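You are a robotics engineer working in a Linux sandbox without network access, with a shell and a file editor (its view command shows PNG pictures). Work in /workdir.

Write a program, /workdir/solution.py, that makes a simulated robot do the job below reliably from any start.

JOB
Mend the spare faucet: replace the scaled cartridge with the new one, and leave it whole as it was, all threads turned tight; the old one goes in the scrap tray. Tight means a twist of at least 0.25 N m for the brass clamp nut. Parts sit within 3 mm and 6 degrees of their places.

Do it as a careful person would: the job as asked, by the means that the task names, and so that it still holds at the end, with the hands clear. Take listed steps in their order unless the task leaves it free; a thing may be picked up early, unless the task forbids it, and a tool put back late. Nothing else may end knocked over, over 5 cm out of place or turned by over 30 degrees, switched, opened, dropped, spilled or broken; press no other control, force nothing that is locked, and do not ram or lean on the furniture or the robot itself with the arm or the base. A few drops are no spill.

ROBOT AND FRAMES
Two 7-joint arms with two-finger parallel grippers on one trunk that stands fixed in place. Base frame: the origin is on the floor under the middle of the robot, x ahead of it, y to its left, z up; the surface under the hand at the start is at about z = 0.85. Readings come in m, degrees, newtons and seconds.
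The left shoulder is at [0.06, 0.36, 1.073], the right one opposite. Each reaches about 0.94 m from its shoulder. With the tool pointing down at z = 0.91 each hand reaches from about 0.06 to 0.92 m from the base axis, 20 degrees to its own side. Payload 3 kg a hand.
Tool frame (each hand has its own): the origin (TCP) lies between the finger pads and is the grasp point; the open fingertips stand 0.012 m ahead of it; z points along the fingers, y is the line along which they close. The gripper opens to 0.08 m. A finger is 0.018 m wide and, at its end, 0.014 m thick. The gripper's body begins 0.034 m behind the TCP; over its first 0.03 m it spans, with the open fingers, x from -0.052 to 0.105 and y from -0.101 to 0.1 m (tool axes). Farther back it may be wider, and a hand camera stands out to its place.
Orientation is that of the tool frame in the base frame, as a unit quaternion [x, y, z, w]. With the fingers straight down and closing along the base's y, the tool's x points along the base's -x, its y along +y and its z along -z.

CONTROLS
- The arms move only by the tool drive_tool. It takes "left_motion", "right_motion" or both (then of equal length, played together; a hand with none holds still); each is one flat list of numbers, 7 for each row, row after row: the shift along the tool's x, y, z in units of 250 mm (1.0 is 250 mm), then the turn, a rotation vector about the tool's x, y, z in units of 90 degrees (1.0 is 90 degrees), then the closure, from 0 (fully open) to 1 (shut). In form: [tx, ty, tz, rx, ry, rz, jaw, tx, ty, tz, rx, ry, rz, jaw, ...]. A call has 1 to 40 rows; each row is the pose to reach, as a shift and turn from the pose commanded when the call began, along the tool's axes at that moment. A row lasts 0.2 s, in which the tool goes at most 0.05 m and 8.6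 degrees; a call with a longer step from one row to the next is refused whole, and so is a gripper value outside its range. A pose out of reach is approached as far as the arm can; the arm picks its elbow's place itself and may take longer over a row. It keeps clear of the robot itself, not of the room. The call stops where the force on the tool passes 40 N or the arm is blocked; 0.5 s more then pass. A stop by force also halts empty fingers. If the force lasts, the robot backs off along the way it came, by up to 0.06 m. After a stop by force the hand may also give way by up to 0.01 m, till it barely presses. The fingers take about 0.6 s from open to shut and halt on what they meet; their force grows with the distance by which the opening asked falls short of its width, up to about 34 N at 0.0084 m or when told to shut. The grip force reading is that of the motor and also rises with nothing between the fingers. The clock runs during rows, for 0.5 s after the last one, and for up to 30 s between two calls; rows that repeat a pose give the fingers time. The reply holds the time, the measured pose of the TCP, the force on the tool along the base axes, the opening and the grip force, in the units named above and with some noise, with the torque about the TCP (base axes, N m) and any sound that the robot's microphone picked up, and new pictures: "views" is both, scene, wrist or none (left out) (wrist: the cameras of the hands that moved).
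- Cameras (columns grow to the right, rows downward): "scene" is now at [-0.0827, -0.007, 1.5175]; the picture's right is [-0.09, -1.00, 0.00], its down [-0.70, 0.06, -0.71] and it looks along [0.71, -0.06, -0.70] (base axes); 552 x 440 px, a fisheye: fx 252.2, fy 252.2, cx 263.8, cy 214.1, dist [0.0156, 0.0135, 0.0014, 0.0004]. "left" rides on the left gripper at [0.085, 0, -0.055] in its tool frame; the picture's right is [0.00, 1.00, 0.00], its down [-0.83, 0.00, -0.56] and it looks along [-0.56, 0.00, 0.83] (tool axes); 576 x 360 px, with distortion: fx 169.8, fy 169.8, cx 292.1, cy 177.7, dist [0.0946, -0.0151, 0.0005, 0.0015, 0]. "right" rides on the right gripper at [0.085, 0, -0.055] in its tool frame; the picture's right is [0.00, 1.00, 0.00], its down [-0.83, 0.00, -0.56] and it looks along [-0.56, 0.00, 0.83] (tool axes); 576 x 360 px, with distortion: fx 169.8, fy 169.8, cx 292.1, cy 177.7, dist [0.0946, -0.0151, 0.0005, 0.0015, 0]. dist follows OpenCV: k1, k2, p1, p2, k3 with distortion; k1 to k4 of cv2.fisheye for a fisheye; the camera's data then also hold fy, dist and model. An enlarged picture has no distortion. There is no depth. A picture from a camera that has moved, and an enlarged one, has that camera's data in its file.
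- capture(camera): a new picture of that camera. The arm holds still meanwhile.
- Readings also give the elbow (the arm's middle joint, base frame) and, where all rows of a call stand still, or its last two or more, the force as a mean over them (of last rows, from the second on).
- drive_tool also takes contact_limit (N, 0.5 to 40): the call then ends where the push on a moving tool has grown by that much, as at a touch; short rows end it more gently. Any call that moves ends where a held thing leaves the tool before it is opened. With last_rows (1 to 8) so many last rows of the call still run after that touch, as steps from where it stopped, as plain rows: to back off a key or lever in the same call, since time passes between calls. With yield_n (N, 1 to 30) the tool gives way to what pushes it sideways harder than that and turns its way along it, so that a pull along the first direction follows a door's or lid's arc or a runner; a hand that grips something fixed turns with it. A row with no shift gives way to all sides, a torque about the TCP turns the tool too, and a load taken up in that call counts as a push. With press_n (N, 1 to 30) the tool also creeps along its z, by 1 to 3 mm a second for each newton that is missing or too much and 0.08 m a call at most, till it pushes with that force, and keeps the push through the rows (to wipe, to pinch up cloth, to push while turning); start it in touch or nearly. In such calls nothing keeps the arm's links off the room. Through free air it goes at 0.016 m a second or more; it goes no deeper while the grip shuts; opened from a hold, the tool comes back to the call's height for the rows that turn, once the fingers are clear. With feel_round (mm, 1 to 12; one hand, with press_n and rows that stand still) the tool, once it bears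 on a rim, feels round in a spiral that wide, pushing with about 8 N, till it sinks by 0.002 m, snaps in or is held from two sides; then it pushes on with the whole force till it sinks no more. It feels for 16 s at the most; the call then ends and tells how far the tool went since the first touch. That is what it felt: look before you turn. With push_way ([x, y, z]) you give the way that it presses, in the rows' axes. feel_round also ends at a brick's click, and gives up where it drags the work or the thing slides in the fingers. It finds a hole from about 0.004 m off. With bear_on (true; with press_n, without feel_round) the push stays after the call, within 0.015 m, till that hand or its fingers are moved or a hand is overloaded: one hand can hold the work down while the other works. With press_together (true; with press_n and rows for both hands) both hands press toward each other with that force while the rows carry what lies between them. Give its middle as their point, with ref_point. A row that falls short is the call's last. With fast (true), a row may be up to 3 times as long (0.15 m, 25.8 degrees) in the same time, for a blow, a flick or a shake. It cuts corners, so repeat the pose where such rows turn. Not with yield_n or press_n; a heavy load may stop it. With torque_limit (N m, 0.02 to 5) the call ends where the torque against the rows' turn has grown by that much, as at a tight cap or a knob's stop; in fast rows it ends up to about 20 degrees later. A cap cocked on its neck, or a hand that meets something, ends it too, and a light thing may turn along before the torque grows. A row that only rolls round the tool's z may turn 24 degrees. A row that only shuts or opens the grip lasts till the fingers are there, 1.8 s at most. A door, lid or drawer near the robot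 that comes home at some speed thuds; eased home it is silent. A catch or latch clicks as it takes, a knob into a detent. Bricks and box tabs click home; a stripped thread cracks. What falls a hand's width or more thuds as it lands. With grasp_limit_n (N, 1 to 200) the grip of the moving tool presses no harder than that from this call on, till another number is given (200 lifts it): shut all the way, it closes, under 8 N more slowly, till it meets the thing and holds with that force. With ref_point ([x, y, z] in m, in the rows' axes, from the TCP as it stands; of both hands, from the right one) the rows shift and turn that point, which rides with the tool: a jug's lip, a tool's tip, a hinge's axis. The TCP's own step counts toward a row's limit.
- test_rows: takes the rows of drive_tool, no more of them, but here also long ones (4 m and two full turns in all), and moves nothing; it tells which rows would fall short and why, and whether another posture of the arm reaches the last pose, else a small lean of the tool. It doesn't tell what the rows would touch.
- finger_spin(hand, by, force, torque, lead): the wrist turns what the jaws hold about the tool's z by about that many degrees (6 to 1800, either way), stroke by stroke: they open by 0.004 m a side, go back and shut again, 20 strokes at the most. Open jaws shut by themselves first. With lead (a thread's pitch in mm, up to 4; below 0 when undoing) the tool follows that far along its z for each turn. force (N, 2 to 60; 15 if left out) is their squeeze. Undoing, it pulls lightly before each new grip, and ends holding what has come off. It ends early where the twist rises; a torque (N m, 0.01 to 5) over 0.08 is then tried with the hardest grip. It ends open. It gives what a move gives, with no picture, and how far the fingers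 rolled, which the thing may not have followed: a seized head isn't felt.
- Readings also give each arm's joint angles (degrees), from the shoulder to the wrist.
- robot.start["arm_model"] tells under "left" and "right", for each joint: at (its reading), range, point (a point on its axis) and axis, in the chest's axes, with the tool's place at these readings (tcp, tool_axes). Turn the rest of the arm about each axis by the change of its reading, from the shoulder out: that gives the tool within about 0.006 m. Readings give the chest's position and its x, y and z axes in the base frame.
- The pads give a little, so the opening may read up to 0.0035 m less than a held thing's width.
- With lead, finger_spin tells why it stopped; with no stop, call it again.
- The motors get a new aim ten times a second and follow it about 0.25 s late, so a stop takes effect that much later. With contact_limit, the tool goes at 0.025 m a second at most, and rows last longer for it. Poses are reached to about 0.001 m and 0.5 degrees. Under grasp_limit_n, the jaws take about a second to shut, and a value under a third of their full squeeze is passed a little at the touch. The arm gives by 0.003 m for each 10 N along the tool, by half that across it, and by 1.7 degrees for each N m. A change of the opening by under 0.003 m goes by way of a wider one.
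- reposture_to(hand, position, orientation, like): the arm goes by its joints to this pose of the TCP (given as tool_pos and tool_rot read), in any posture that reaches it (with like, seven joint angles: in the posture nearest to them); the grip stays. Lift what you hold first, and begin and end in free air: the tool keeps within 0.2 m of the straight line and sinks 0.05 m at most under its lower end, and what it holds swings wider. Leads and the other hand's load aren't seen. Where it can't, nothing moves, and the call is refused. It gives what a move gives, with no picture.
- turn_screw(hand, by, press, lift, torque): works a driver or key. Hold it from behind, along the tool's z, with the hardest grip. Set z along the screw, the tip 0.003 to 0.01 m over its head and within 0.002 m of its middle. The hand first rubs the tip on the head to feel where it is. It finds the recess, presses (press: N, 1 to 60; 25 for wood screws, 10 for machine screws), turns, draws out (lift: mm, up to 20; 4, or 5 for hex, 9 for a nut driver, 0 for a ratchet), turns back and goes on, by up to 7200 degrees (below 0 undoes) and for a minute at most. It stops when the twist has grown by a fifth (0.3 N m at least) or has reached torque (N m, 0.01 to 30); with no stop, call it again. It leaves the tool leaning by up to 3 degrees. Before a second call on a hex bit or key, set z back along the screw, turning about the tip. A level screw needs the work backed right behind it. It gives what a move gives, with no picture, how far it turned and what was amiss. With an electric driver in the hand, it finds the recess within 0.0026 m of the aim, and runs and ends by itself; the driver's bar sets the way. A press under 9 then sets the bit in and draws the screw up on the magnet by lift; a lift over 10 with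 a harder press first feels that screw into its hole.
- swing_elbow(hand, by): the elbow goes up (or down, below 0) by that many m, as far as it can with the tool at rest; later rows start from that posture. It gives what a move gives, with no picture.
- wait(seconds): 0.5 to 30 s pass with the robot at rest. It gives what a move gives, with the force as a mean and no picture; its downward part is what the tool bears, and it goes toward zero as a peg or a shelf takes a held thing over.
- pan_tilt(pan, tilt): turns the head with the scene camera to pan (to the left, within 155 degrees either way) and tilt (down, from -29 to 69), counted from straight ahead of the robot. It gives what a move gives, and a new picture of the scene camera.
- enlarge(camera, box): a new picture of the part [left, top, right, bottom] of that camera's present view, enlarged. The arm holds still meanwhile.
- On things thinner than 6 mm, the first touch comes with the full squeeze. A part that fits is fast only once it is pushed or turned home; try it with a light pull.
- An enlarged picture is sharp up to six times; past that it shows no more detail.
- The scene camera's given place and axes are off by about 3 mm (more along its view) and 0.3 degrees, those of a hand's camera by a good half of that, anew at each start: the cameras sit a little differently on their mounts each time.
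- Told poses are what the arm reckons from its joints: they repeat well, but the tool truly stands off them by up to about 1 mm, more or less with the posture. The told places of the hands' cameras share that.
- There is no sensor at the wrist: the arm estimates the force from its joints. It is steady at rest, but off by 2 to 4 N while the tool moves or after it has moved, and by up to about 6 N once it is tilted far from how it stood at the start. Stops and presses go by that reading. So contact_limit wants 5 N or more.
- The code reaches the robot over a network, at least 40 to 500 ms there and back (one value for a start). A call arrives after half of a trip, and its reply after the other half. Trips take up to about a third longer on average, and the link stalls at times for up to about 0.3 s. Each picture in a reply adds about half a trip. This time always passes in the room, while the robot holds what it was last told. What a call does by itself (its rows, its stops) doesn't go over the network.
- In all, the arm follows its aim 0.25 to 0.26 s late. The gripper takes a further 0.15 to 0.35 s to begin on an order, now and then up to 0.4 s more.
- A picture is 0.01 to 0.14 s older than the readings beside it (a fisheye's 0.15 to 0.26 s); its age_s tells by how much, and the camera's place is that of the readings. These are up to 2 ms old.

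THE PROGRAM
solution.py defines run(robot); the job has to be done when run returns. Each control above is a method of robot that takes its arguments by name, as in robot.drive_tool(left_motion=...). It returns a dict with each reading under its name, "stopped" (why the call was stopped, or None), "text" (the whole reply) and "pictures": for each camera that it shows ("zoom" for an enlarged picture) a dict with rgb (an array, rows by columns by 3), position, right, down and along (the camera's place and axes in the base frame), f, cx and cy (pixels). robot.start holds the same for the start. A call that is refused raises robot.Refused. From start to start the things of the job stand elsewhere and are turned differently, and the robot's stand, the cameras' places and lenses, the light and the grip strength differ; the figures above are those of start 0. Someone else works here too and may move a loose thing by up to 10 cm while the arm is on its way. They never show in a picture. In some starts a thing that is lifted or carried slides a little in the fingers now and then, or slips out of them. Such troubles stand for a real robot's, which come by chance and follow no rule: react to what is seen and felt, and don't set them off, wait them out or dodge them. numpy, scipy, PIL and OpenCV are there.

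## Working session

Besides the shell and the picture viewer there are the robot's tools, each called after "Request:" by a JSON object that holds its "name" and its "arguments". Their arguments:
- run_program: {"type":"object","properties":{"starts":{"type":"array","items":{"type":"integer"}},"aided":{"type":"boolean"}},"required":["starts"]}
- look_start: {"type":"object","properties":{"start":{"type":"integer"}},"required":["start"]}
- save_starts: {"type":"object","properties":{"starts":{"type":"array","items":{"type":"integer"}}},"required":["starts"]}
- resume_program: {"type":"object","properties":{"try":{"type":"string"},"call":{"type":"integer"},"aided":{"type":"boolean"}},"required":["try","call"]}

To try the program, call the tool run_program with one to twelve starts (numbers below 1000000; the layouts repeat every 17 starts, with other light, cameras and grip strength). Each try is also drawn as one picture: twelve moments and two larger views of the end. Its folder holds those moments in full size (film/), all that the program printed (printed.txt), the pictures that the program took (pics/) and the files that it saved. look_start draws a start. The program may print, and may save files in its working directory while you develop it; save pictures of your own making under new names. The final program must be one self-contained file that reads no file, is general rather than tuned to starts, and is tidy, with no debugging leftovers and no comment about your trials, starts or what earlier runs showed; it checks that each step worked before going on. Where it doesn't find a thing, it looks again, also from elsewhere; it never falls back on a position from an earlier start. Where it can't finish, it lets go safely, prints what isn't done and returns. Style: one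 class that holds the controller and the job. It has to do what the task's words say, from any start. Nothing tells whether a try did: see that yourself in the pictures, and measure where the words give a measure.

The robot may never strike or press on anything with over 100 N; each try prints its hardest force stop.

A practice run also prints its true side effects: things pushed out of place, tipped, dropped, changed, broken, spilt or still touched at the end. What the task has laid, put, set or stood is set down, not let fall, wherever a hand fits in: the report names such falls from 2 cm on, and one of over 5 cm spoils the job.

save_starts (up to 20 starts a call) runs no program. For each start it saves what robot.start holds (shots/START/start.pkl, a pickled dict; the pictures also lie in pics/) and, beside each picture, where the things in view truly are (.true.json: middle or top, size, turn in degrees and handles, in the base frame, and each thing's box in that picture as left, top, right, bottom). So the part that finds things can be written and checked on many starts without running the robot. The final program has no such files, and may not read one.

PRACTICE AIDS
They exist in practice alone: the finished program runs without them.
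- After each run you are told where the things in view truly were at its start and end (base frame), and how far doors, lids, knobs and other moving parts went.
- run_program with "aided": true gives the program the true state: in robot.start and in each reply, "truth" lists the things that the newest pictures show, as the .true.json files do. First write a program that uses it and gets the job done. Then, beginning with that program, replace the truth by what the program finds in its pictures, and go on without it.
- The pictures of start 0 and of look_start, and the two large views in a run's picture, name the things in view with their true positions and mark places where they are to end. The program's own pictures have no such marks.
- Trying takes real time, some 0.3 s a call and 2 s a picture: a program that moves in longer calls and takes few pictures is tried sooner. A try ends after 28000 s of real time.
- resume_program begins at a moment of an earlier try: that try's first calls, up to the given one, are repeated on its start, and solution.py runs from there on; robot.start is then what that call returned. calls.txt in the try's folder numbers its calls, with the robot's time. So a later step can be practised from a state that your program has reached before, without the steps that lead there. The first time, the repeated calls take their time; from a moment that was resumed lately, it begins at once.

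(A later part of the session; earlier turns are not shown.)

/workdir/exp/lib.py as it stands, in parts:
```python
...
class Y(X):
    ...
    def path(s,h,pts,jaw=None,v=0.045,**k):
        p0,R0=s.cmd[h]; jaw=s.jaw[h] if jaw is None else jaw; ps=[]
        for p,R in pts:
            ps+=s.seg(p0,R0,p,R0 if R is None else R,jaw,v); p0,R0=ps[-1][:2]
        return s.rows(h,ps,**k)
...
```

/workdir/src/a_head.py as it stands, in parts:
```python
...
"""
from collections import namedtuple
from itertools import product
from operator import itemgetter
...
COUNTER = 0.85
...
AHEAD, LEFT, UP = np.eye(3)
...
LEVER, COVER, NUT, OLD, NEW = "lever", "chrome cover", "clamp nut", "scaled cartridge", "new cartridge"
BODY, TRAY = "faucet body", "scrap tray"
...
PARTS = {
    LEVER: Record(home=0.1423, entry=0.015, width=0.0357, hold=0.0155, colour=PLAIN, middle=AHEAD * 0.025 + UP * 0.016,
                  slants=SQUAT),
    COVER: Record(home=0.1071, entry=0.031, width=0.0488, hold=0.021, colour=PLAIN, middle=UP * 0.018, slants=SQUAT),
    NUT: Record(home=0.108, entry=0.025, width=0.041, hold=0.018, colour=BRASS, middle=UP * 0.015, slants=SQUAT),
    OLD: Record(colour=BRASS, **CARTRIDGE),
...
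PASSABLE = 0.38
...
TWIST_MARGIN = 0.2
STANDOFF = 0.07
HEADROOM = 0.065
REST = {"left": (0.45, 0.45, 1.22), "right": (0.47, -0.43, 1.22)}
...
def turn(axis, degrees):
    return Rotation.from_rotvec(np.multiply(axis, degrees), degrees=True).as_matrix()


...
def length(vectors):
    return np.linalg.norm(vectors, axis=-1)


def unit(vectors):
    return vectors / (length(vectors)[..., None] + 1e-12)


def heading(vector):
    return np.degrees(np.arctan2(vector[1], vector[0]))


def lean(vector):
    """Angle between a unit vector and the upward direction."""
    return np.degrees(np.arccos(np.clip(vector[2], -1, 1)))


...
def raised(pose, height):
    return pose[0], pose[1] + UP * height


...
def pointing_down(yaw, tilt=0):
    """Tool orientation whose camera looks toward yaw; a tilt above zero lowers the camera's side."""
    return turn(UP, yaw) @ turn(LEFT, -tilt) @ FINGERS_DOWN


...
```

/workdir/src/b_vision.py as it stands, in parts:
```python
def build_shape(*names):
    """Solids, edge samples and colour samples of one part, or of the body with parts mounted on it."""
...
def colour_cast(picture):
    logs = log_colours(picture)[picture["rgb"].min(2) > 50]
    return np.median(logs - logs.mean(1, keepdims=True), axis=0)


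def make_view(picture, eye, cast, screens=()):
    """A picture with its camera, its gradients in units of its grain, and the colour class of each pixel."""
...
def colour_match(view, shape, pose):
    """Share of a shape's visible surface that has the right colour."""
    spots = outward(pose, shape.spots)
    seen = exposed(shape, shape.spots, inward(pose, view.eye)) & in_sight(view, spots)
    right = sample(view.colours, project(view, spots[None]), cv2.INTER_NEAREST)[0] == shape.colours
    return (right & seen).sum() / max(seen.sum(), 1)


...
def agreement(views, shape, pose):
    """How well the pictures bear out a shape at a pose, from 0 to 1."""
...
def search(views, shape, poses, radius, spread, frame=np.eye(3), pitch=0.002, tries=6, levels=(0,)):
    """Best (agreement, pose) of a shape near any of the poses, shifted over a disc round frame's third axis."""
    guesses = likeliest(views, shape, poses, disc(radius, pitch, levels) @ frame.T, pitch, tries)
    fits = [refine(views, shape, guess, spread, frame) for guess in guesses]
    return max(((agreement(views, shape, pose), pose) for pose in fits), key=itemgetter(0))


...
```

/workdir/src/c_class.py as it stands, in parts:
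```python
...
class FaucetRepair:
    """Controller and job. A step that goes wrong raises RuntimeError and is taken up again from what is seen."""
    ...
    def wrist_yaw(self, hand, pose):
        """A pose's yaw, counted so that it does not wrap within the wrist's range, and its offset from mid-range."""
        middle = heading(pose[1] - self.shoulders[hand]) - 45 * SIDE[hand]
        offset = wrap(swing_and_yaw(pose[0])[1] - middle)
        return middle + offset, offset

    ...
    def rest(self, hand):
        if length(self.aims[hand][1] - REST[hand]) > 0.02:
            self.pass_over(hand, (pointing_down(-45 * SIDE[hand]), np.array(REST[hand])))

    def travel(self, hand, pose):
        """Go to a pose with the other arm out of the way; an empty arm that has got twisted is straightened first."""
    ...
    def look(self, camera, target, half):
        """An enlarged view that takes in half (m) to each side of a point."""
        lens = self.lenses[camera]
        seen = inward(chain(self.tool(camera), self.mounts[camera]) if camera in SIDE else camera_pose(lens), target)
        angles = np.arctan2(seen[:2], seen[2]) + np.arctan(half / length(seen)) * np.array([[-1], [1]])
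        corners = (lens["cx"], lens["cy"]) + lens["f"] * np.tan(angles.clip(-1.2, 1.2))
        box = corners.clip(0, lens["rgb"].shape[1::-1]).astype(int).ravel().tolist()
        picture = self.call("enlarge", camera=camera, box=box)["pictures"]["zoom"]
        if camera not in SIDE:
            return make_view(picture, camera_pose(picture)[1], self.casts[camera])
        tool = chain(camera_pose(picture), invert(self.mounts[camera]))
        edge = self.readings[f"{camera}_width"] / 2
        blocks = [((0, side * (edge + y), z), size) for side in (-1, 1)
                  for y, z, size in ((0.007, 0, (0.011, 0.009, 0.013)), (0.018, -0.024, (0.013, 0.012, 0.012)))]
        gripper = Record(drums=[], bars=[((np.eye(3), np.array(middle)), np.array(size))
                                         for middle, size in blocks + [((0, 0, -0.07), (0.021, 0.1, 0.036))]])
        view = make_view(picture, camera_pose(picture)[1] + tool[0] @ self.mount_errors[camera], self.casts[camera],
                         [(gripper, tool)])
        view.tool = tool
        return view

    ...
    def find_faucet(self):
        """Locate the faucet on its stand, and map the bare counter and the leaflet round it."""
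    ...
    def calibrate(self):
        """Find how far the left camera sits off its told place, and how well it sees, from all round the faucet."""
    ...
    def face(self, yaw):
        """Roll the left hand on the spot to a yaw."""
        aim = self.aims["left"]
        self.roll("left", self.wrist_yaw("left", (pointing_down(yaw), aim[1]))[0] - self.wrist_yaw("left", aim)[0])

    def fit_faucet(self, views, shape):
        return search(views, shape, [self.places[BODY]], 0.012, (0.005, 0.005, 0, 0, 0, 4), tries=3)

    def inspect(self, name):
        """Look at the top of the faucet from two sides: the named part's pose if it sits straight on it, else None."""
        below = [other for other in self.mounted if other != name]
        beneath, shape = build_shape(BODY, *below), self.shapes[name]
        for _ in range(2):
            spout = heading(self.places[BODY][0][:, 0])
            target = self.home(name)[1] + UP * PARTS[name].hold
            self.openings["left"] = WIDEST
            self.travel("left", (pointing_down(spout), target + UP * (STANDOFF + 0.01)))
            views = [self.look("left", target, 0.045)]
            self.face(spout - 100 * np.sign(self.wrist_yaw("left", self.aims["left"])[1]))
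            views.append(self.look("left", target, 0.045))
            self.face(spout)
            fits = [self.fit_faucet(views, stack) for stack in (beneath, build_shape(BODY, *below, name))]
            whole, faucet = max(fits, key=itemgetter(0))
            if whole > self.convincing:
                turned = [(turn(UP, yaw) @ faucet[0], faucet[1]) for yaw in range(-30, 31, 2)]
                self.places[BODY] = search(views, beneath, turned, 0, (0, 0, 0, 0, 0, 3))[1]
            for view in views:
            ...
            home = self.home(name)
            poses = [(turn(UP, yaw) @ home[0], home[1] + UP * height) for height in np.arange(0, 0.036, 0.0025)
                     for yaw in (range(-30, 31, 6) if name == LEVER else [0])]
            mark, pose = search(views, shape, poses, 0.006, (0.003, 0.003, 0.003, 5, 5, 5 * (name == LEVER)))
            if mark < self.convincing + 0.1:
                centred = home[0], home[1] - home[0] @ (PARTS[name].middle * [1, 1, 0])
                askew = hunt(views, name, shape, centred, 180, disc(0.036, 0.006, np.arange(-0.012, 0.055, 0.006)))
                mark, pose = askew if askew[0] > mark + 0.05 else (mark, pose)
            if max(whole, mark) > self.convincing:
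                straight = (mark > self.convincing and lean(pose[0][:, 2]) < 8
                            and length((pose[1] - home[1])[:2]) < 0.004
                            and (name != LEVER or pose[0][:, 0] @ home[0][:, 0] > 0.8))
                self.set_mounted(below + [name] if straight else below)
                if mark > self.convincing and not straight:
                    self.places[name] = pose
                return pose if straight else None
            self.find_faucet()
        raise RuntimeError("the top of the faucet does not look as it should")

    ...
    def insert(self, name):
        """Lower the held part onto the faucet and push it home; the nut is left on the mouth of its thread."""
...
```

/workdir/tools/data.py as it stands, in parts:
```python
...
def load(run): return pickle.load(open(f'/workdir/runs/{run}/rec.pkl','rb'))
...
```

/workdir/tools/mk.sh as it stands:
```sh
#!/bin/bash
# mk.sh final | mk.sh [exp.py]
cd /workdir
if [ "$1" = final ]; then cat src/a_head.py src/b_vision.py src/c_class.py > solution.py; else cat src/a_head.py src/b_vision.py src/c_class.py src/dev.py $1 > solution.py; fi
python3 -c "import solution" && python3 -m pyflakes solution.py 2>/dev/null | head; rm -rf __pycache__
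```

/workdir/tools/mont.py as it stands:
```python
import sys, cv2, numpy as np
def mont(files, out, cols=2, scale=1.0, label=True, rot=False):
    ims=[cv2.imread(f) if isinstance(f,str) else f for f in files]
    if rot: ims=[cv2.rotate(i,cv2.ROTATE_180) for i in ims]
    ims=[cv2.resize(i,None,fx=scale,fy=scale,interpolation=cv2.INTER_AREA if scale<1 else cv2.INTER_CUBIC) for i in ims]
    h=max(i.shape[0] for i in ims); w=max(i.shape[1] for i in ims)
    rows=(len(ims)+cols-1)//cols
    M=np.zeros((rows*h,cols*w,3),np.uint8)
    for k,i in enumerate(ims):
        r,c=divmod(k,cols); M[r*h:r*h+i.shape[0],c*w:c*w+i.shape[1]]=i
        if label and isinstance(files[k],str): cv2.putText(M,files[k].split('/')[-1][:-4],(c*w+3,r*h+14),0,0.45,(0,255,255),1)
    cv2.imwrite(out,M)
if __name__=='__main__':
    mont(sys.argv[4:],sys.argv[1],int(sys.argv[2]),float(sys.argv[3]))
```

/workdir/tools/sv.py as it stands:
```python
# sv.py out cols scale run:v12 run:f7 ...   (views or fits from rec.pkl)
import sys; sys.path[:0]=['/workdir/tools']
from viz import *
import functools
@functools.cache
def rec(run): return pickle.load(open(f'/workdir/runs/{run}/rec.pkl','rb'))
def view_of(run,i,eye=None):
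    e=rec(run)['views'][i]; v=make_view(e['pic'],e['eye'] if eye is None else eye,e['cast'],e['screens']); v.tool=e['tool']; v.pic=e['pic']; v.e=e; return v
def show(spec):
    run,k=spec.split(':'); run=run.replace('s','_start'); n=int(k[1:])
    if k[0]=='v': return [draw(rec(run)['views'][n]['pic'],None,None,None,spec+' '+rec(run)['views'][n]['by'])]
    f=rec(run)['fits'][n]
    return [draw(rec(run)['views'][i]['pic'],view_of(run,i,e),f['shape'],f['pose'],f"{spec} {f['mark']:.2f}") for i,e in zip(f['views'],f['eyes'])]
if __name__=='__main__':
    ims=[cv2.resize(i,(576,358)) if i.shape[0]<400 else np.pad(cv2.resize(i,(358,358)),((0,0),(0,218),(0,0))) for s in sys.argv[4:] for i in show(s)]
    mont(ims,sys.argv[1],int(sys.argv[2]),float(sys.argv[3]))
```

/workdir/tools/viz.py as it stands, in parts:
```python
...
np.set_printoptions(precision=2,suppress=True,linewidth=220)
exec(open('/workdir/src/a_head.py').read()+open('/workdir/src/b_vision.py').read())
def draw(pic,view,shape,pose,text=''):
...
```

```bash
cd /workdir && cp solution.py good_044.py.txt; head -5 runs/044_start48012/calls.txt | cut -c1-300; wc -l runs/044_start48012/calls.txt; grep -nE "feel_round|press_n" runs/044_start48012/calls.txt | cut -c1-200; python3 - <<'E'
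import json,glob,numpy as np
for f in sorted(glob.glob('runs/044_start48012/pics/*_zoom.json')):
    c=json.load(open(f)); p=np.array(c['position']); a=np.array(c['along'])
    t=(0.98-p[2])/a[2]; q=p+t*a; t2=(0.87-p[2])/a[2]; q2=p+t2*a
    print(f.split('/')[-1][:3], 'F' if np.linalg.norm(q[:2]-[0.665,0.145])<0.03 else ' ', q[:2].round(3), q2[:2].round(2), end=' | ')
E
```

```text
1 3.3 s drive_tool
2 6.1 s drive_tool
3 7.5 s pan_tilt
4 7.5 s enlarge
5 7.7 s enlarge
374 runs/044_start48012/calls.txt
005   [0.448 0.096] [0.56 0.11] | 006   [0.584 0.081] [0.62 0.08] | 008 F [0.661 0.119] [0.74 0.12] | 011 F [0.668 0.126] [0.67 0.05] | 013 F [0.648 0.153] [0.58 0.17] | 015 F [0.68  0.165] [0.72 0.23] | 019 F [0.669 0.17 ] [0.67 0.1 ] | 024   [0.445 0.198] [0.55 0.23] | 025   [0.634 0.381] [0.67 0.38] | 028   [ 0.454 -0.042] [ 0.56 -0.05] | 029   [ 0.485 -0.119] [ 0.52 -0.12] | 032   [0.451 0.075] [0.56 0.09] | 033   [0.584 0.08 ] [0.62 0.08] | 037   [ 0.674 -0.159] [ 0.74 -0.14] | 042   [0.452 0.066] [0.56 0.08] | 043   [0.585 0.081] [0.62 0.08] | 045   [0.488 0.056] [0.56 0.06] | 048   [0.622 0.092] [0.56 0.05] | 051 F [0.667 0.124] [0.67 0.05] | 053 F [0.693 0.154] [0.77 0.17] | 062 F [0.667 0.151] [0.67 0.08] | 065   [0.527 0.192] [0.51 0.12] | 071   [0.526 0.189] [0.51 0.12] | 074 F [0.667 0.145] [0.66 0.07] | 076 F [0.672 0.151] [0.75 0.16] | 085 F [0.668 0.149] [0.67 0.07] | 087   [0.669 0.37 ] [0.66 0.3 ] | 093   [0.668 0.367] [0.66 0.29] | 096 F [0.667 0.147] [0.67 0.07] | 098 F [0.671 0.151] [0.75 0.16] | 128 F [0.667 0.15 ] [0.69 0.22] | 130   [ 0.508 -0.089] [ 0.54 -0.02] | 136   [ 0.509 -0.086] [ 0.55 -0.02] | 140   [ 0.669 -0.151] [ 0.74 -0.13] | 144 F [0.667 0.144] [0.67 0.07] | 146 F [0.674 0.151] [0.75 0.16] | 150   [0.452 0.066] [0.56 0.08] | 151   [0.584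 0.08 ] [0.62 0.08] | 153   [0.531 0.06 ] [0.61 0.06] | 155   [0.665 0.025] [0.6  0.06] | 158   [0.833 0.089] [0.77 0.13] | 160   [0.808 0.186] [0.77 0.12] | 162   [0.743 0.134] [0.78 0.07] | 165   [0.717 0.037] [0.78 0.07] | 167   [0.636 0.078] [0.7  0.12] | 169 F [0.65  0.124] [0.69 0.06] | 172 F [0.666 0.146] [0.67 0.07] | 174   [0.542 0.086] [0.7  0.09] | 177   [0.442 0.208] [0.55 0.24] | 178   [0.634 0.379] [0.67 0.38] | 180   [ 0.675 -0.092] [ 0.75 -0.09] | 182   [0.748 0.056] [ 0.75 -0.1 ] | 185   [0.707 0.023] [ 0.74 -0.04] | 187   [ 0.681 -0.075] [ 0.75 -0.04] | 189   [0.558 0.1  ] [0.62 0.14] | 191   [0.581 0.184] [0.62 0.12] | 194   [0.774 0.16 ] [0.71 0.12] | 196   [0.69  0.188] [0.73 0.12] | 199   [ 0.453 -0.044] [ 0.56 -0.05] | 200   [ 0.485 -0.12 ] [ 0.52 -0.12] | 202   [ 0.547 -0.007] [ 0.62 -0.01] | 204   [0.619 0.063] [ 0.62 -0.01] | 206   [ 0.738 -0.045] [ 0.67 -0.01] | 209   [0.711 0.054] [ 0.67 -0.01] | 211   [0.786 0.044] [0.72 0.01] | 213   [0.687 0.07 ] [0.73 0.  ] | 215   [0.601 0.253] [0.64 0.19] | 218   [0.579 0.17 ] [0.64 0.21] | 222   [0.702 0.262] [0.7  0.19] | 224 F [0.65 0.17] [0.71 0.21] | 228   [ 0.546 -0.121] [0.69 0.01] | 230   [ 0.669 -0.151] [ 0.74 -0.13] | 234 F [0.668 0.143] [0.67 0.07] | 237 F [0.675 0.151] [0.75 0.16] | 241   [0.45  0.075] [0.56 0.09] | 242   [0.587 0.08 ] [0.63 0.08] | 244   [0.66  0.104] [0.74 0.1 ] | 246 F [0.662 0.126] [0.67 0.05] | 248 F [0.67  0.136] [0.74 0.15] | 258 F [0.661 0.125] [0.66 0.05] | 260   [0.45  0.042] [ 0.46 -0.04] | 265   [0.45  0.042] [ 0.46 -0.04] | 268   [ 0.67  -0.151] [ 0.74 -0.13] | 271   [ 0.452 -0.097] [ 0.46 -0.02] | 278   [ 0.448 -0.123] [ 0.46 -0.05] | 280   [ 0.666 -0.184] [ 0.72 -0.14] | 285   [ 0.67  -0.179] [ 0.73 -0.13] | 287   [ 0.67  -0.152] [ 0.74 -0.13] | 291   [0.491 0.069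] [0.56 0.06] | 298   [0.466 0.072] [0.54 0.06] | 300 F [0.661 0.136] [0.66 0.05] | 301 F [0.661 0.136] [0.66 0.05] | 312 F [0.662 0.131] [0.67 0.06] | 314 F [0.668 0.138] [0.74 0.15] | 317   [0.58  0.051] [ 0.55 -0.02] | 324   [0.599 0.07 ] [0.56 0.01] | 326 F [0.662 0.135] [0.66 0.06] | 327 F [0.662 0.135] [0.66 0.06] | 368 F [0.661 0.13 ] [0.67 0.06] | 370 F [0.666 0.134] [0.74 0.15] | 374   [0.61  0.351] [0.66 0.29] | 379   [0.602 0.378] [0.64 0.31] | 381 F [0.662 0.127] [0.66 0.05] | 382 F [0.662 0.127] [0.66 0.05] | 390 F [0.661 0.13 ] [0.66 0.06] | 392 F [0.666 0.136] [0.74 0.15] | 396   [0.526 0.188] [0.51 0.12] | 401   [0.531 0.215] [0.52 0.14] | 403 F [0.663 0.12 ] [0.67 0.05] | 404 F [0.663 0.12 ] [0.67 0.05] | 412   [0.662 0.11 ] [0.66 0.04] | 414 F [0.687 0.14 ] [0.76 0.16] | 
```

View /workdir/runs/044_start48012/film.png

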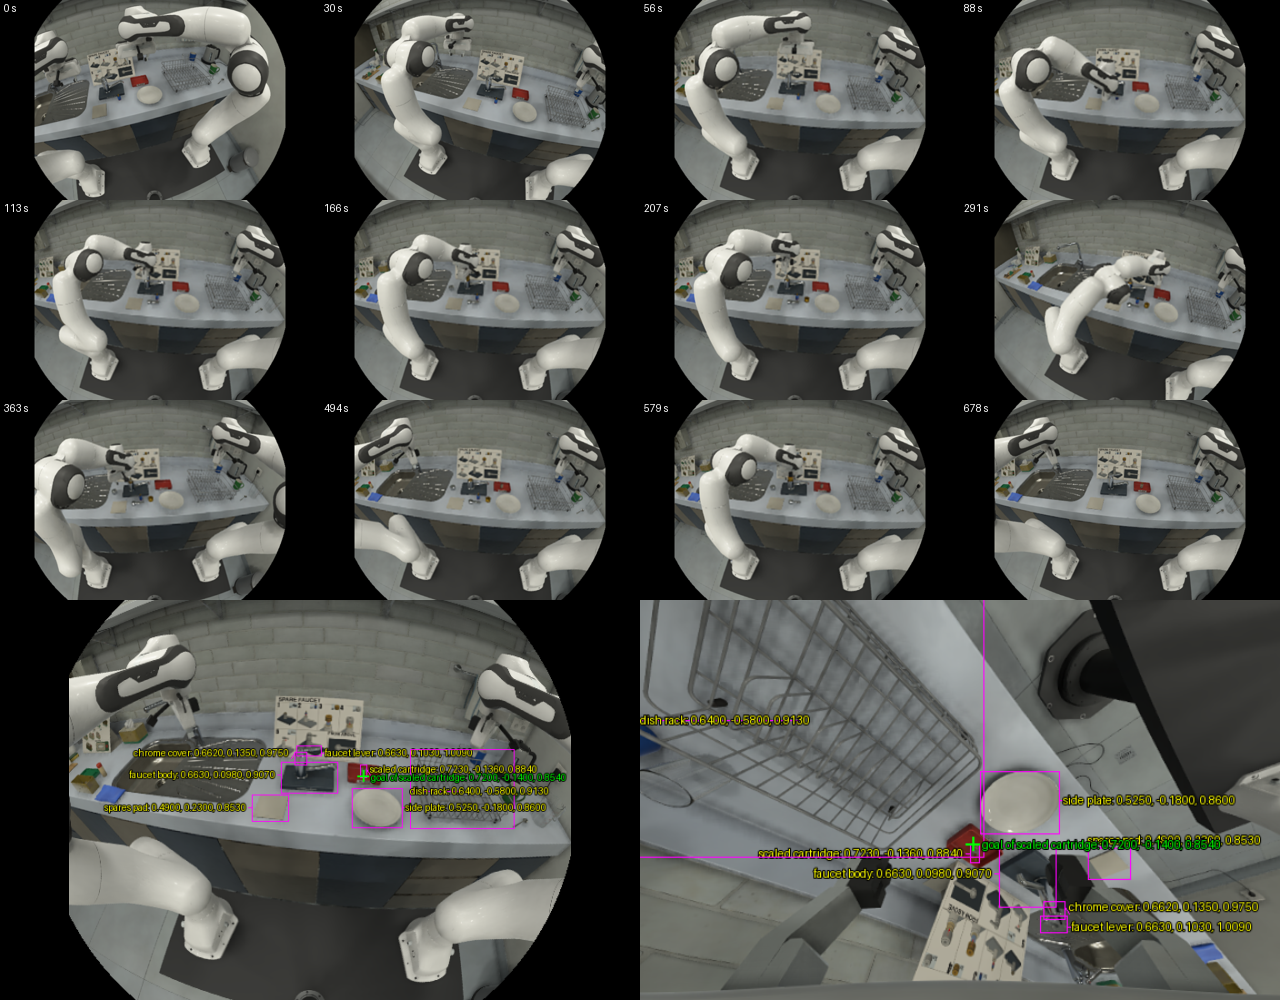

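```bash
cd /workdir && a=runs/044_start48012/pics; python3 tools/mont.py v/a.png 3 0.75 $a/144_zoom.png $a/146_zoom.png $a/234_zoom.png $a/237_zoom.png $a/246_zoom.png $a/248_zoom.png; cat $a/144_zoom.json; mkdir -p keep && cp -r runs/044_start48012/pics keep/48012; du -sh keep; cat tools/t_marks.py | head -40
```

```text
{"position": [0.6677, 0.2349, 1.1141], "right": [0.9999, -0.0106, 0.0003], "down": [-0.009, -0.8271, 0.5619], "along": [-0.0056, -0.5619, -0.8272], "f": 638.8, "cx": 288.5, "cy": 203.8, "age_s": 0.109}38M	keep
import sys,glob,collections; sys.path.insert(0,'/workdir/tools')
from sv import *
res=collections.defaultdict(list)
for run in [f.split('/')[-2] for p in sys.argv[1:] for f in sorted(glob.glob(f'/workdir/runs/{p}/rec.pkl'))]:
    r=rec(run); cache={}
    for n,f in enumerate(r['fits']):
        if len(f['args'][0])>400: continue
        vs=[]
        for i,e in zip(f['views'],f['eyes']):
            if i not in cache: cache[i]=view_of(run,i)
            cache[i].eye=e; vs.append(cache[i])
        by=vs[0].e['by']; body=len(f['shape'].bars)>1
        if body and by=='inspect':
            for v in vs: v.screens=v.e['screens'][:1]
        else:
            for v in vs: v.screens=list(v.e['screens'])
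        if by=='examine': continue
        poses,radius,a,k=f['args']; m,p=search(vs,f['shape'],poses,radius,*a,**k)
        res[by+('B' if body else ''),f['mark']>.5].append((f['mark'],m,length(p[1]-f['pose'][1])*1e3,run[:3]+'s'+run[9:]+f':f{n}'))
    rec.cache_clear()
for k in sorted(res):
    a=np.array([x[:3] for x in res[k]]); w=res[k][a[:,1].argmin() if k[1] else a[:,1].argmax()][3]
    print(k,len(a),'old',np.percentile(a[:,0],[0,5,50,100]),'new',np.percentile(a[:,1],[0,5,50,100]),'shift',np.percentile(a[:,2],[90,100]),w,res[k][a[:,2].argmax()][3])
```

View /workdir/v/a.png

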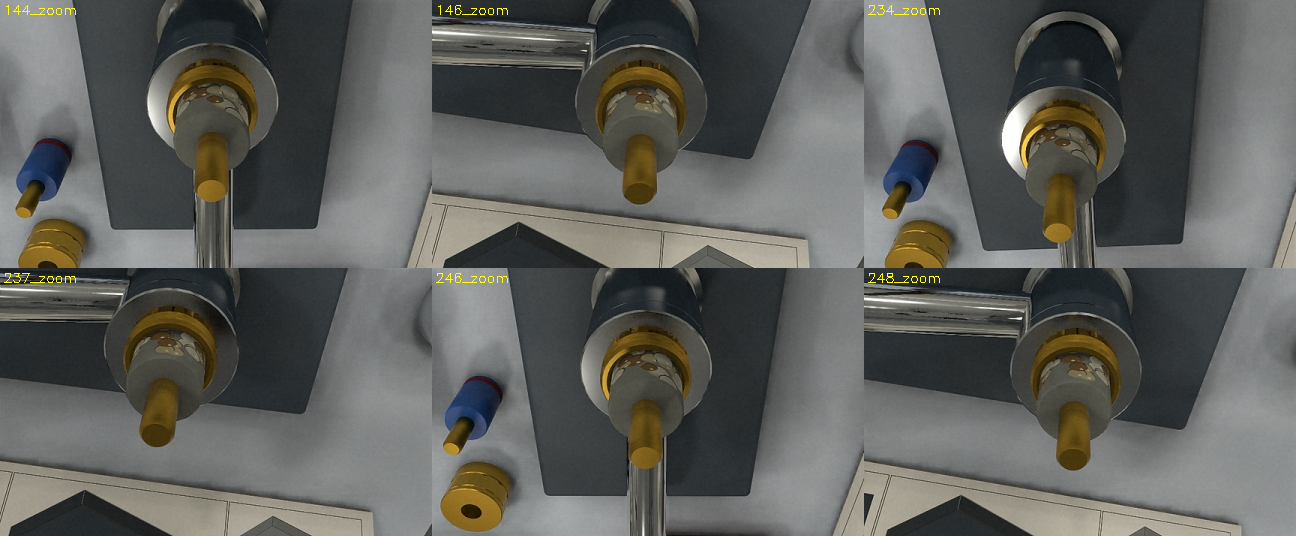

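```bash
cd /workdir; cat > tools/t_insp.py <<'E'
"""Re-run the fits of inspect() on the saved pictures of unaided runs."""
import sys,glob,json,pickle,os; sys.path.insert(0,'/workdir')
import numpy as np, cv2
exec(open('/workdir/src/a_head.py').read()+open('/workdir/src/b_vision.py').read())
np.set_printoptions(precision=3,suppress=True,linewidth=160)
def pic(f):
    c=json.load(open(f[:-4]+'.json')); c['rgb']=cv2.imread(f)[...,::-1].copy(); return c
def aim(c,z):
    p=np.array(c['position']); a=np.array(c['along']); return p+(z-p[2])/a[2]*a
def pairs(d):
    fs=sorted(glob.glob(d+'/*_zoom.json')); cs=[json.load(open(f)) for f in fs]
    for i in range(len(fs)-1):
        a,b=cs[i],cs[i+1]
        if abs(a['position'][2]-b['position'][2])<.002 and abs(np.dot(a['right'],b['right'])+.17)<.12 and 1.10<a['position'][2]<1.15 and length(np.subtract(a['position'],b['position']))<.14:
            yield fs[i][:-5]+'.png',fs[i+1][:-5]+'.png'
def tool_rot(c):
    y=unit(np.array(c['right'])*[1,1,0]); return np.c_[np.cross(y,-UP),y,-UP]
def views_of(d,files,err=np.zeros(3)):
    cast=colour_cast(pic(d+'/000_left.png')); out=[]
    for f in files:
        c=pic(f); v=make_view(c,np.array(c['position'])+tool_rot(c)@err,cast); v.R=tool_rot(c); out.append(v)
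    return out
def calib(d):
    fs=sorted(glob.glob(d+'/*_zoom.png'))[3:7]; vs=views_of(d,fs); S=build_shape(BODY,OLD,NUT,COVER,LEVER)
    body=turn(UP,heading(-vs[0].R[:,0])),np.r_[(vs[0].eye-vs[0].R[:,0]*.085)[:2],COUNTER]; err=np.zeros(3)
    for radius in (.014,.002):
        fits=[search([v],S,[raised(body,h) for h in (-.004,0,.004)],radius,(.005,.005,.005,0,0,4)) for v in vs]
        rows,gaps=[],[]
        for v,(_,p) in zip(vs,fits):
            ray=unit(body[1]+UP*.16-v.eye); t=np.eye(3)-.7*np.outer(ray,ray)
            rows.append(t@np.c_[AHEAD,LEFT,-v.R]); gaps.append(t@(p[1]-body[1]))
        ch=np.linalg.lstsq(np.vstack(rows),np.concatenate(gaps),rcond=None)[0]
        body=fits[0][1][0],body[1]+np.r_[ch[:2],0]; err+=ch[2:]
        for v in vs: v.eye=v.eye+v.R@ch[2:]
    return body,err,np.clip(.66*np.median([m for m,_ in fits]),PASSABLE,.5)
def marks(vs,body,below,name):
    beneath=build_shape(BODY,*below)
    for v in vs: v.screens=[]
    fits=[search(vs,s,[body],.02,(.005,.005,0,0,0,4),tries=3) for s in (beneath,build_shape(BODY,*below,name))]
    body=max(fits,key=itemgetter(0))[1]
    for v in vs: v.screens=[(beneath,body)]
    home=raised(body,PARTS[name].home)
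    m,p=search(vs,build_shape(name),[raised(home,h) for h in np.arange(0,.036,.0025)],.006,(.003,.003,.003,5,5,5*(name==LEVER)))
    return np.r_[fits[0][0],fits[1][0],m,(p[1]-home[1])*1e3,lean(p[0][:,2])],p
if __name__=='__main__':
    d='/workdir/keep/48012'; body,err,conv=calib(d); print(body[1],err*1e3,conv)
    for a,b in ((144,146),(234,237),(246,248)):
        vs=views_of(d,[f'{d}/{n}_zoom.png' for n in (a,b)],err); r,p=marks(vs,body,[],OLD)
        print(a,r,[ (round(agreement([v],build_shape(OLD),p),2),round(colour_match(v,build_shape(OLD),p),2)) for v in vs])
E
python3 tools/t_insp.py
```

```text
[0.668 0.15  0.85 ] [0.249 1.786 1.307] 0.5
144 [ 0.463  0.563  0.458  0.041 -0.227 -0.139  0.19 ] [(0.74, np.float64(0.87)), (0.17, np.float64(0.74))]
234 [ 0.514  0.645  0.625 -0.164  0.074 -0.274  0.703] [(0.53, np.float64(0.85)), (0.72, np.float64(0.81))]
246 [ 0.617  0.763  0.75   0.121 -0.212  0.237  0.09 ] [(0.73, np.float64(0.92)), (0.77, np.float64(0.86))]
```

```bash
cd /workdir && cat > /tmp/q.py <<'E'
import sys; sys.path.insert(0,'/workdir/tools')
from t_insp import *
d='/workdir/keep/48012'; body,err,conv=calib(d)
for n,below,name in ((51,[OLD,NUT,COVER],LEVER),(53,[OLD,NUT,COVER],LEVER),(74,[OLD,NUT],COVER),(76,[OLD,NUT],COVER),(96,[OLD],NUT),(98,[OLD],NUT),(144,[],OLD),(146,[],OLD),(234,[],OLD),(237,[],OLD),(246,[],OLD),(248,[],OLD)):
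    f=f'{d}/{n:03d}_zoom.png'; vs=views_of(d,[f],err); r,p=marks(vs,body,below,name); c=pic(f)
    print(n,r,(p[1]*1e3).round(1),c['age_s'],c['position'],round(heading(c['right']),1))
E
python3 /tmp/q.py; sed -n 118,136p runs/044_start48012/calls.txt
```

```text
51 [0.593 0.817 0.807 0.045 0.692 0.477 0.889] [667.3 150.8 992.8] 0.131 [0.6681, 0.2355, 1.1422] -0.5
53 [ 0.494  0.764  0.75  -0.169 -0.102 -0.337  0.733] [667.  149.4 992. ] 0.114 [0.5834, 0.1351, 1.1421] 99.8
74 [ 0.427  0.881  0.939 -0.036  0.637  0.358  0.67 ] [667.2 150.8 957.5] 0.123 [0.6685, 0.2352, 1.1116] -0.9
76 [ 0.399  0.845  0.911  0.31  -0.018 -0.308  0.227] [667.7 150.3 956.8] 0.129 [0.5832, 0.1367, 1.1126] 99.5
96 [ 0.439  0.874  0.903 -0.048  0.165  0.368  0.275] [667.2 150.1 958.4] 0.124 [0.6684, 0.2353, 1.1103] -0.8
98 [ 0.404  0.846  0.906  0.08  -0.037 -0.221  0.138] [667.3 149.  957.8] 0.108 [0.5834, 0.1369, 1.1105] 99.2
144 [ 0.629  0.795  0.738 -0.018 -0.61  -0.595  0.233] [667.  149.7 946.4] 0.109 [0.6677, 0.2349, 1.1141] -0.6
146 [ 0.636  0.764  0.742 -1.335 -0.075  2.31   0.095] [666.5 148.7 949.3] 0.126 [0.5826, 0.1356, 1.1146] 99.5
234 [ 0.621  0.737  0.702 -0.108 -0.756 -0.37   0.324] [661.1 134.4 946.6] 0.131 [0.6684, 0.2356, 1.1153] -0.3
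237 [ 0.571  0.745  0.73   0.484 -0.132 -0.087  0.109] [661.8 134.  946.9] 0.125 [0.5838, 0.1352, 1.1157] 100.2
246 [ 0.618  0.736  0.737  0.142 -0.838 -0.426  0.251] [661.6 133.6 946.6] 0.126 [0.6578, 0.2193, 1.1151] 2.8
248 [ 0.614  0.777  0.76   0.749 -0.098 -0.601  0.088] [662.4 134.5 946.4] 0.106 [0.5794, 0.1159, 1.1153] 102.9
118 207.3 s drive_tool
119 207.3 s enlarge
120 208.9 s drive_tool
121 209.0 s enlarge
122 210.6 s drive_tool
123 218.0 s drive_tool
124 219.1 s pan_tilt
125 219.2 s enlarge
126 219.3 s enlarge
127 222.2 s drive_tool
128 222.3 s enlarge
129 228.6 s drive_tool
130 228.7 s enlarge
131 234.0 s drive_tool
132 234.1 s enlarge
133 237.3 s drive_tool
134 237.4 s enlarge
135 244.4 s drive_tool
136 244.5 s enlarge
```

```bash
cd /workdir && cat > /tmp/q.py <<'E'
import sys; sys.path.insert(0,'/workdir/tools')
from t_insp import *
SEQ=[([OLD,NUT,COVER],LEVER),([OLD,NUT],COVER),([OLD],NUT),([],OLD),([],NEW),([NEW],NUT),([NEW,NUT],COVER),([NEW,NUT,COVER],LEVER)]
for d in sorted(glob.glob(f'/workdir/runs/{sys.argv[1]}_*/pics')):
    ps=list(pairs(d))
    if len(ps)!=8: print(d.split('/')[-2],'pairs',len(ps)); continue
    body,err,conv=calib(d); out=[]; gaps=[]
    for files,(below,name) in zip(ps,SEQ):
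        vs=views_of(d,files,err); r,p=marks(vs,body,below,name)
        S=build_shape(BODY,*below,name)
        for v in vs: v.screens=[]
        f=[search([v],S,[body],.012,(.005,.005,0,0,0,4),tries=3) for v in vs]
        out.append(r[2]); gaps.append(length(f[0][1][1]-f[1][1][1])*1e3)
    print(d.split('/')[-2][9:].rjust(6),'age %.2f'%pic(ps[0][0])['age_s'],'conv %.2f'%conv,np.round(out,2),np.round(gaps,1),flush=True)
E
(OMP_NUM_THREADS=1 python3 /tmp/q.py 043 > /tmp/q43.txt 2>&1 &  OMP_NUM_THREADS=1 python3 /tmp/q.py 044 > /tmp/q44.txt 2>&1; wait); cat /tmp/q43.txt /tmp/q44.txt
```

```text
043_start412 pairs 9
043_start413 pairs 9
   414 age 0.04 conv 0.50 [0.77 0.89 0.88 0.73 0.67 0.9  0.88 0.75] [0.3 0.6 0.5 0.1 0.3 0.1 0.1 0.2]
   415 age 0.09 conv 0.50 [0.78 0.91 0.89 0.8  0.76 0.89 0.91 0.8 ] [0.3 0.3 0.2 0.3 0.3 0.3 0.1 0.4]
   416 age 0.04 conv 0.50 [0.75 0.88 0.91 0.69 0.72 0.92 0.88 0.73] [0.4 0.8 0.5 0.6 0.5 0.3 0.2 0.8]
043_start417 pairs 9
043_start418 pairs 10
043_start419 pairs 10
043_start420 pairs 10
043_start421 pairs 10
   422 age 0.04 conv 0.47 [0.69 0.83 0.86 0.64 0.61 0.89 0.83 0.7 ] [0.2 0.1 0.4 0.6 0.3 0.1 0.5 0.5]
   423 age 0.02 conv 0.50 [0.8  0.91 0.93 0.68 0.7  0.93 0.92 0.77] [0.3 0.  0.1 0.4 0.3 0.3 0.1 0.4]
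044_start123457 pairs 9
044_start12346 pairs 11
044_start27183 pairs 9
299792 age 0.09 conv 0.50 [0.81 0.89 0.92 0.75 0.74 0.93 0.9  0.82] [0.6 0.8 0.3 0.9 0.3 0.9 0.4 0.2]
044_start31416 pairs 9
044_start48012 pairs 11
  5001 age 0.04 conv 0.50 [0.74 0.88 0.87 0.71 0.69 0.88 0.87 0.73] [0.3 0.8 0.1 0.4 0.4 0.2 0.9 0.5]
524288 age 0.03 conv 0.48 [0.71 0.84 0.87 0.71 0.65 0.88 0.86 0.73] [0.1 0.4 0.6 0.2 0.3 0.6 0.3 0.1]
 60221 age 0.03 conv 0.50 [0.71 0.86 0.87 0.73 0.71 0.87 0.86 0.73] [0.4 0.2 0.3 0.6 0.3 0.4 0.5 0.5]
662607 age 0.02 conv 0.50 [0.82 0.92 0.91 0.72 0.76 0.92 0.92 0.81] [0.4 0.5 0.3 0.3 0.1 0.2 0.3 0.4]
044_start77777 pairs 9
999983 age 0.11 conv 0.50 [0.75 0.74 0.92 0.74 0.77 0.91 0.88 0.65] [0.3 1.  0.4 0.7 0.3 0.5 0.2 0.8]
```

```bash
cd /workdir; cat > exp/steady.py <<'E'


import time
def run(robot):
    j=FaucetRepair(robot); j.find_faucet(); j.calibrate()
    res={0:[],0.25:[]}
    for k in range(6):
        spout=heading(j.places[BODY][0][:,0]); target=j.home(LEVER)[1]+UP*PARTS[LEVER].hold
        j.travel("left",(pointing_down(spout+40),target+[-0.1,0.12*(-1)**k,0.12]))
        j.travel("left",(pointing_down(spout),target+UP*0.08))
        pics=[]
        for side in (0,1):
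            if side: j.face(spout-100*np.sign(j.wrist_yaw("left",j.aims["left"])[1]))
            a=j.look("left",target,0.045); time.sleep(0.25); pics.append((a,j.look("left",target,0.045)))
        for i,key in enumerate(res):
            f=[j.fit_faucet([p[i]],j.shapes[BODY])[1][1] for p in pics]
            res[key].append((round(float(length(f[0]-f[1]))*1e3,2),round(j.fit_faucet([p[i] for p in pics],j.shapes[BODY])[0],2)))
    for key in res: print(key,res[key])
E
cat src/a_head.py src/b_vision.py src/c_class.py exp/steady.py > solution.py
```

```text
(no output)
```

Request:
{"name": "run_program", "arguments": {"starts": [48012,999983,299792], "aided": true}}

```text
start 48012: the program ran to its end; ended at 76 s after 59 calls; force stops 0; side effects: none; picture: runs/045_start48012/film.png
truly, at the start (base frame, m): faucet body middle [0.667, 0.113, 0.907], turned -91.0 degrees; cartridge middle [0.56, 0.058, 0.88], turned 89.0 degrees; chrome cover middle [0.668, 0.15, 0.975], turned -91.0 degrees; faucet lever middle [0.667, 0.118, 1.009], turned -91.0 degrees; spare scrap top [0.72, -0.14, 0.854], turned -90.0 degrees; spares pad middle [0.49, 0.23, 0.853], turned -90.0 degrees; side plate middle [0.525, -0.18, 0.86], turned -90.0 degrees; scrap tray middle [0.72, -0.14, 0.865], turned -90.0 degrees
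truly, at the end (base frame, m): faucet body middle [0.667, 0.113, 0.907], turned -91.0 degrees; cartridge middle [0.56, 0.058, 0.88], turned 89.0 degrees; chrome cover middle [0.668, 0.15, 0.975], turned -91.0 degrees; faucet lever middle [0.667, 0.118, 1.009], turned -91.0 degrees; spare scrap top [0.72, -0.14, 0.854], turned -90.0 degrees; faucet leaflet middle [0.911, 0.088, 0.983], turned -90.0 degrees; spares pad middle [0.49, 0.23, 0.853], turned -90.0 degrees; scrap tray middle [0.72, -0.14, 0.865], turned -90.0 degrees; dish rack middle [0.64, -0.58, 0.913], turned -90.0 degrees; side plate middle [0.525, -0.18, 0.86], turned -90.0 degrees
0 [(0.17, 0.81), (0.74, 0.75), (1.36, 0.58), (0.75, 0.68), (0.25, 0.8), (0.94, 0.62)]
0.25 [(0.57, 0.76), (0.49, 0.79), (0.65, 0.73), (0.29, 0.8), (0.15, 0.8), (0.45, 0.8)]

start 999983: the program ran to its end; ended at 86 s after 59 calls; force stops 0; side effects: none; picture: runs/045_start999983/film.png
truly, at the start (base frame, m): faucet body middle [0.594, 0.049, 0.907], turned -115.0 degrees; cartridge middle [0.318, 0.189, 0.886], turned 43.0 degrees; chrome cover middle [0.61, 0.082, 0.975], turned -115.0 degrees; faucet lever middle [0.596, 0.054, 1.009], turned -115.0 degrees; spare scrap top [0.62, -0.19, 0.854], turned -90.0 degrees; scrap tray middle [0.62, -0.19, 0.865], turned -90.0 degrees; side plate middle [0.425, -0.23, 0.86], turned -90.0 degrees; spares pad middle [0.368, 0.186, 0.853], turned -88.0 degrees; faucet leaflet middle [0.834, -0.087, 0.983], turned -86.0 degrees
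truly, at the end (base frame, m): faucet body middle [0.594, 0.049, 0.907], turned -115.0 degrees; cartridge middle [0.318, 0.189, 0.886], turned 43.0 degrees; chrome cover middle [0.61, 0.082, 0.975], turned -115.0 degrees; faucet lever middle [0.596, 0.054, 1.009], turned -115.0 degrees; spare scrap top [0.62, -0.19, 0.854], turned -90.0 degrees; faucet leaflet middle [0.834, -0.087, 0.983], turned -86.0 degrees; spares pad middle [0.368, 0.186, 0.853], turned -88.0 degrees; scrap tray middle [0.62, -0.19, 0.865], turned -90.0 degrees; dish rack middle [0.54, -0.63, 0.913], turned -90.0 degrees; side plate middle [0.425, -0.23, 0.86], turned -90.0 degrees
0 [(0.3, 0.83), (0.48, 0.81), (0.23, 0.82), (0.45, 0.78), (0.41, 0.82), (0.44, 0.82)]
0.25 [(0.33, 0.82), (0.31, 0.82), (0.39, 0.83), (0.19, 0.82), (0.27, 0.82), (0.35, 0.82)]

start 299792: the program ran to its end; ended at 77 s after 59 calls; force stops 0; side effects: none; picture: runs/045_start299792/film.png
truly, at the start (base frame, m): faucet body middle [0.638, 0.103, 0.907], turned -82.0 degrees; cartridge middle [0.465, 0.066, 0.88], turned 143.0 degrees; chrome cover middle [0.633, 0.139, 0.975], turned -82.0 degrees; faucet lever middle [0.637, 0.108, 1.009], turned -82.0 degrees; spare scrap top [0.67, -0.19, 0.854], turned -90.0 degrees; spares pad middle [0.44, 0.18, 0.853], turned -90.0 degrees; side plate middle [0.475, -0.23, 0.86], turned -90.0 degrees; scrap tray middle [0.67, -0.19, 0.865], turned -90.0 degrees
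truly, at the end (base frame, m): faucet body middle [0.638, 0.103, 0.907], turned -82.0 degrees; cartridge middle [0.465, 0.066, 0.88], turned 143.0 degrees; chrome cover middle [0.633, 0.139, 0.975], turned -82.0 degrees; faucet lever middle [0.637, 0.108, 1.009], turned -82.0 degrees; spare scrap top [0.67, -0.19, 0.854], turned -90.0 degrees; spares pad middle [0.44, 0.18, 0.853], turned -90.0 degrees; faucet leaflet middle [0.854, -0.083, 0.983], turned -87.0 degrees; dish rack middle [0.59, -0.63, 0.913], turned -90.0 degrees; scrap tray middle [0.67, -0.19, 0.865], turned -90.0 degrees; side plate middle [0.475, -0.23, 0.86], turned -90.0 degrees
0 [(0.43, 0.86), (0.17, 0.85), (0.45, 0.86), (1.13, 0.71), (0.45, 0.81), (1.33, 0.69)]
0.25 [(0.33, 0.86), (0.43, 0.85), (0.61, 0.82), (0.63, 0.78), (1.04, 0.71), (0.8, 0.73)]
```

```bash
cd /workdir && cp good_044.py.txt solution.py
```

```text
(no output)
```

```bash
cd /workdir && cp -r src /tmp/src_044 && python3 - <<'E'
def swap(f,a,b):
    s=open(f).read(); assert s.count(a)==1,(a,s.count(a)); open(f,'w').write(s.replace(a,b))
A,C='src/a_head.py','src/c_class.py'
swap(A,'from collections import namedtuple\n','import time\nfrom collections import namedtuple\n')
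swap(A,'STANDOFF = 0.07\n','SETTLING_TIME = 0.4\nSTANDOFF = 0.07\n')
swap(C,'''        """An enlarged view that takes in half (m) to each side of a point."""
''','''        """An enlarged view that takes in half (m) to each side of a point, taken once the hand has come to rest."""
        time.sleep(SETTLING_TIME)
''')
swap(C,'''        for _ in range(2):
            spout = heading(self.places[BODY][0][:, 0])
''','''        overlooked = name in self.mounted
        for aside in (100, 75, 120):
            spout = heading(self.places[BODY][0][:, 0])
''')
swap(C,'self.face(spout - 100 * np.sign(','self.face(spout - aside * np.sign(')
swap(C,'''            if max(whole, mark) > self.convincing:
                straight =''','''            if max(whole, mark) <= self.convincing:
                self.find_faucet()
            elif mark <= self.convincing and overlooked:
                overlooked = False
            else:
                straight =''')
swap(C,'''                return pose if straight else None
            self.find_faucet()
''','''                return pose if straight else None
''')
s=open(C).read().replace('overlooked','look_twice'); open(C,'w').write(s)
E
tools/mk.sh final; diff good_044.py.txt solution.py; awk 'length>120' solution.py; python3 tools/unused.py; grep -n "time" src/dev.py | head
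```

```text
7a8
> import time
93a95
> SETTLING_TIME = 0.4
957c959,960
<         """An enlarged view that takes in half (m) to each side of a point."""
---
>         """An enlarged view that takes in half (m) to each side of a point, taken once the hand has come to rest."""
>         time.sleep(SETTLING_TIME)
1074c1077,1078
<         for _ in range(2):
---
>         look_twice = name in self.mounted
>         for aside in (100, 75, 120):
1080c1084
<             self.face(spout - 100 * np.sign(self.wrist_yaw("left", self.aims["left"])[1]))
---
>             self.face(spout - aside * np.sign(self.wrist_yaw("left", self.aims["left"])[1]))
1098c1102,1106
<             if max(whole, mark) > self.convincing:
---
>             if max(whole, mark) <= self.convincing:
>                 self.find_faucet()
>             elif mark <= self.convincing and look_twice:
>                 look_twice = False
>             else:
1106d1113
<             self.find_faucet()
once: ['__init__']
undefined: set()
self undefined: set()
likeliest {'mark'}
4:import contextlib, traceback, pickle, time, sys
20:    def log(s,*a): print(f"{s.readings['time_s']:6.1f}",' '*s.depth,*a)
22:        if time.time()-T0>LIMIT: raise KeyboardInterrupt('time guard')
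38:        s.views.append(dict(pic=s.pic,eye=v.eye,cast=s.casts[camera],cam=camera,tool=getattr(v,'tool',None),screens=v.screens,truth=dict(s.truth),by=sys._getframe(1).f_code.co_name,t=s.readings['time_s']))
53:        s.depth+=1; t0=time.process_time()
58:        s.log('<',name,*part,fa(r) if r is not None else '',extra,f'cpu {time.process_time()-t0:.1f}',s.tr(part[0]) if part else '')
78:T0=time.time(); LIMIT=2400
```

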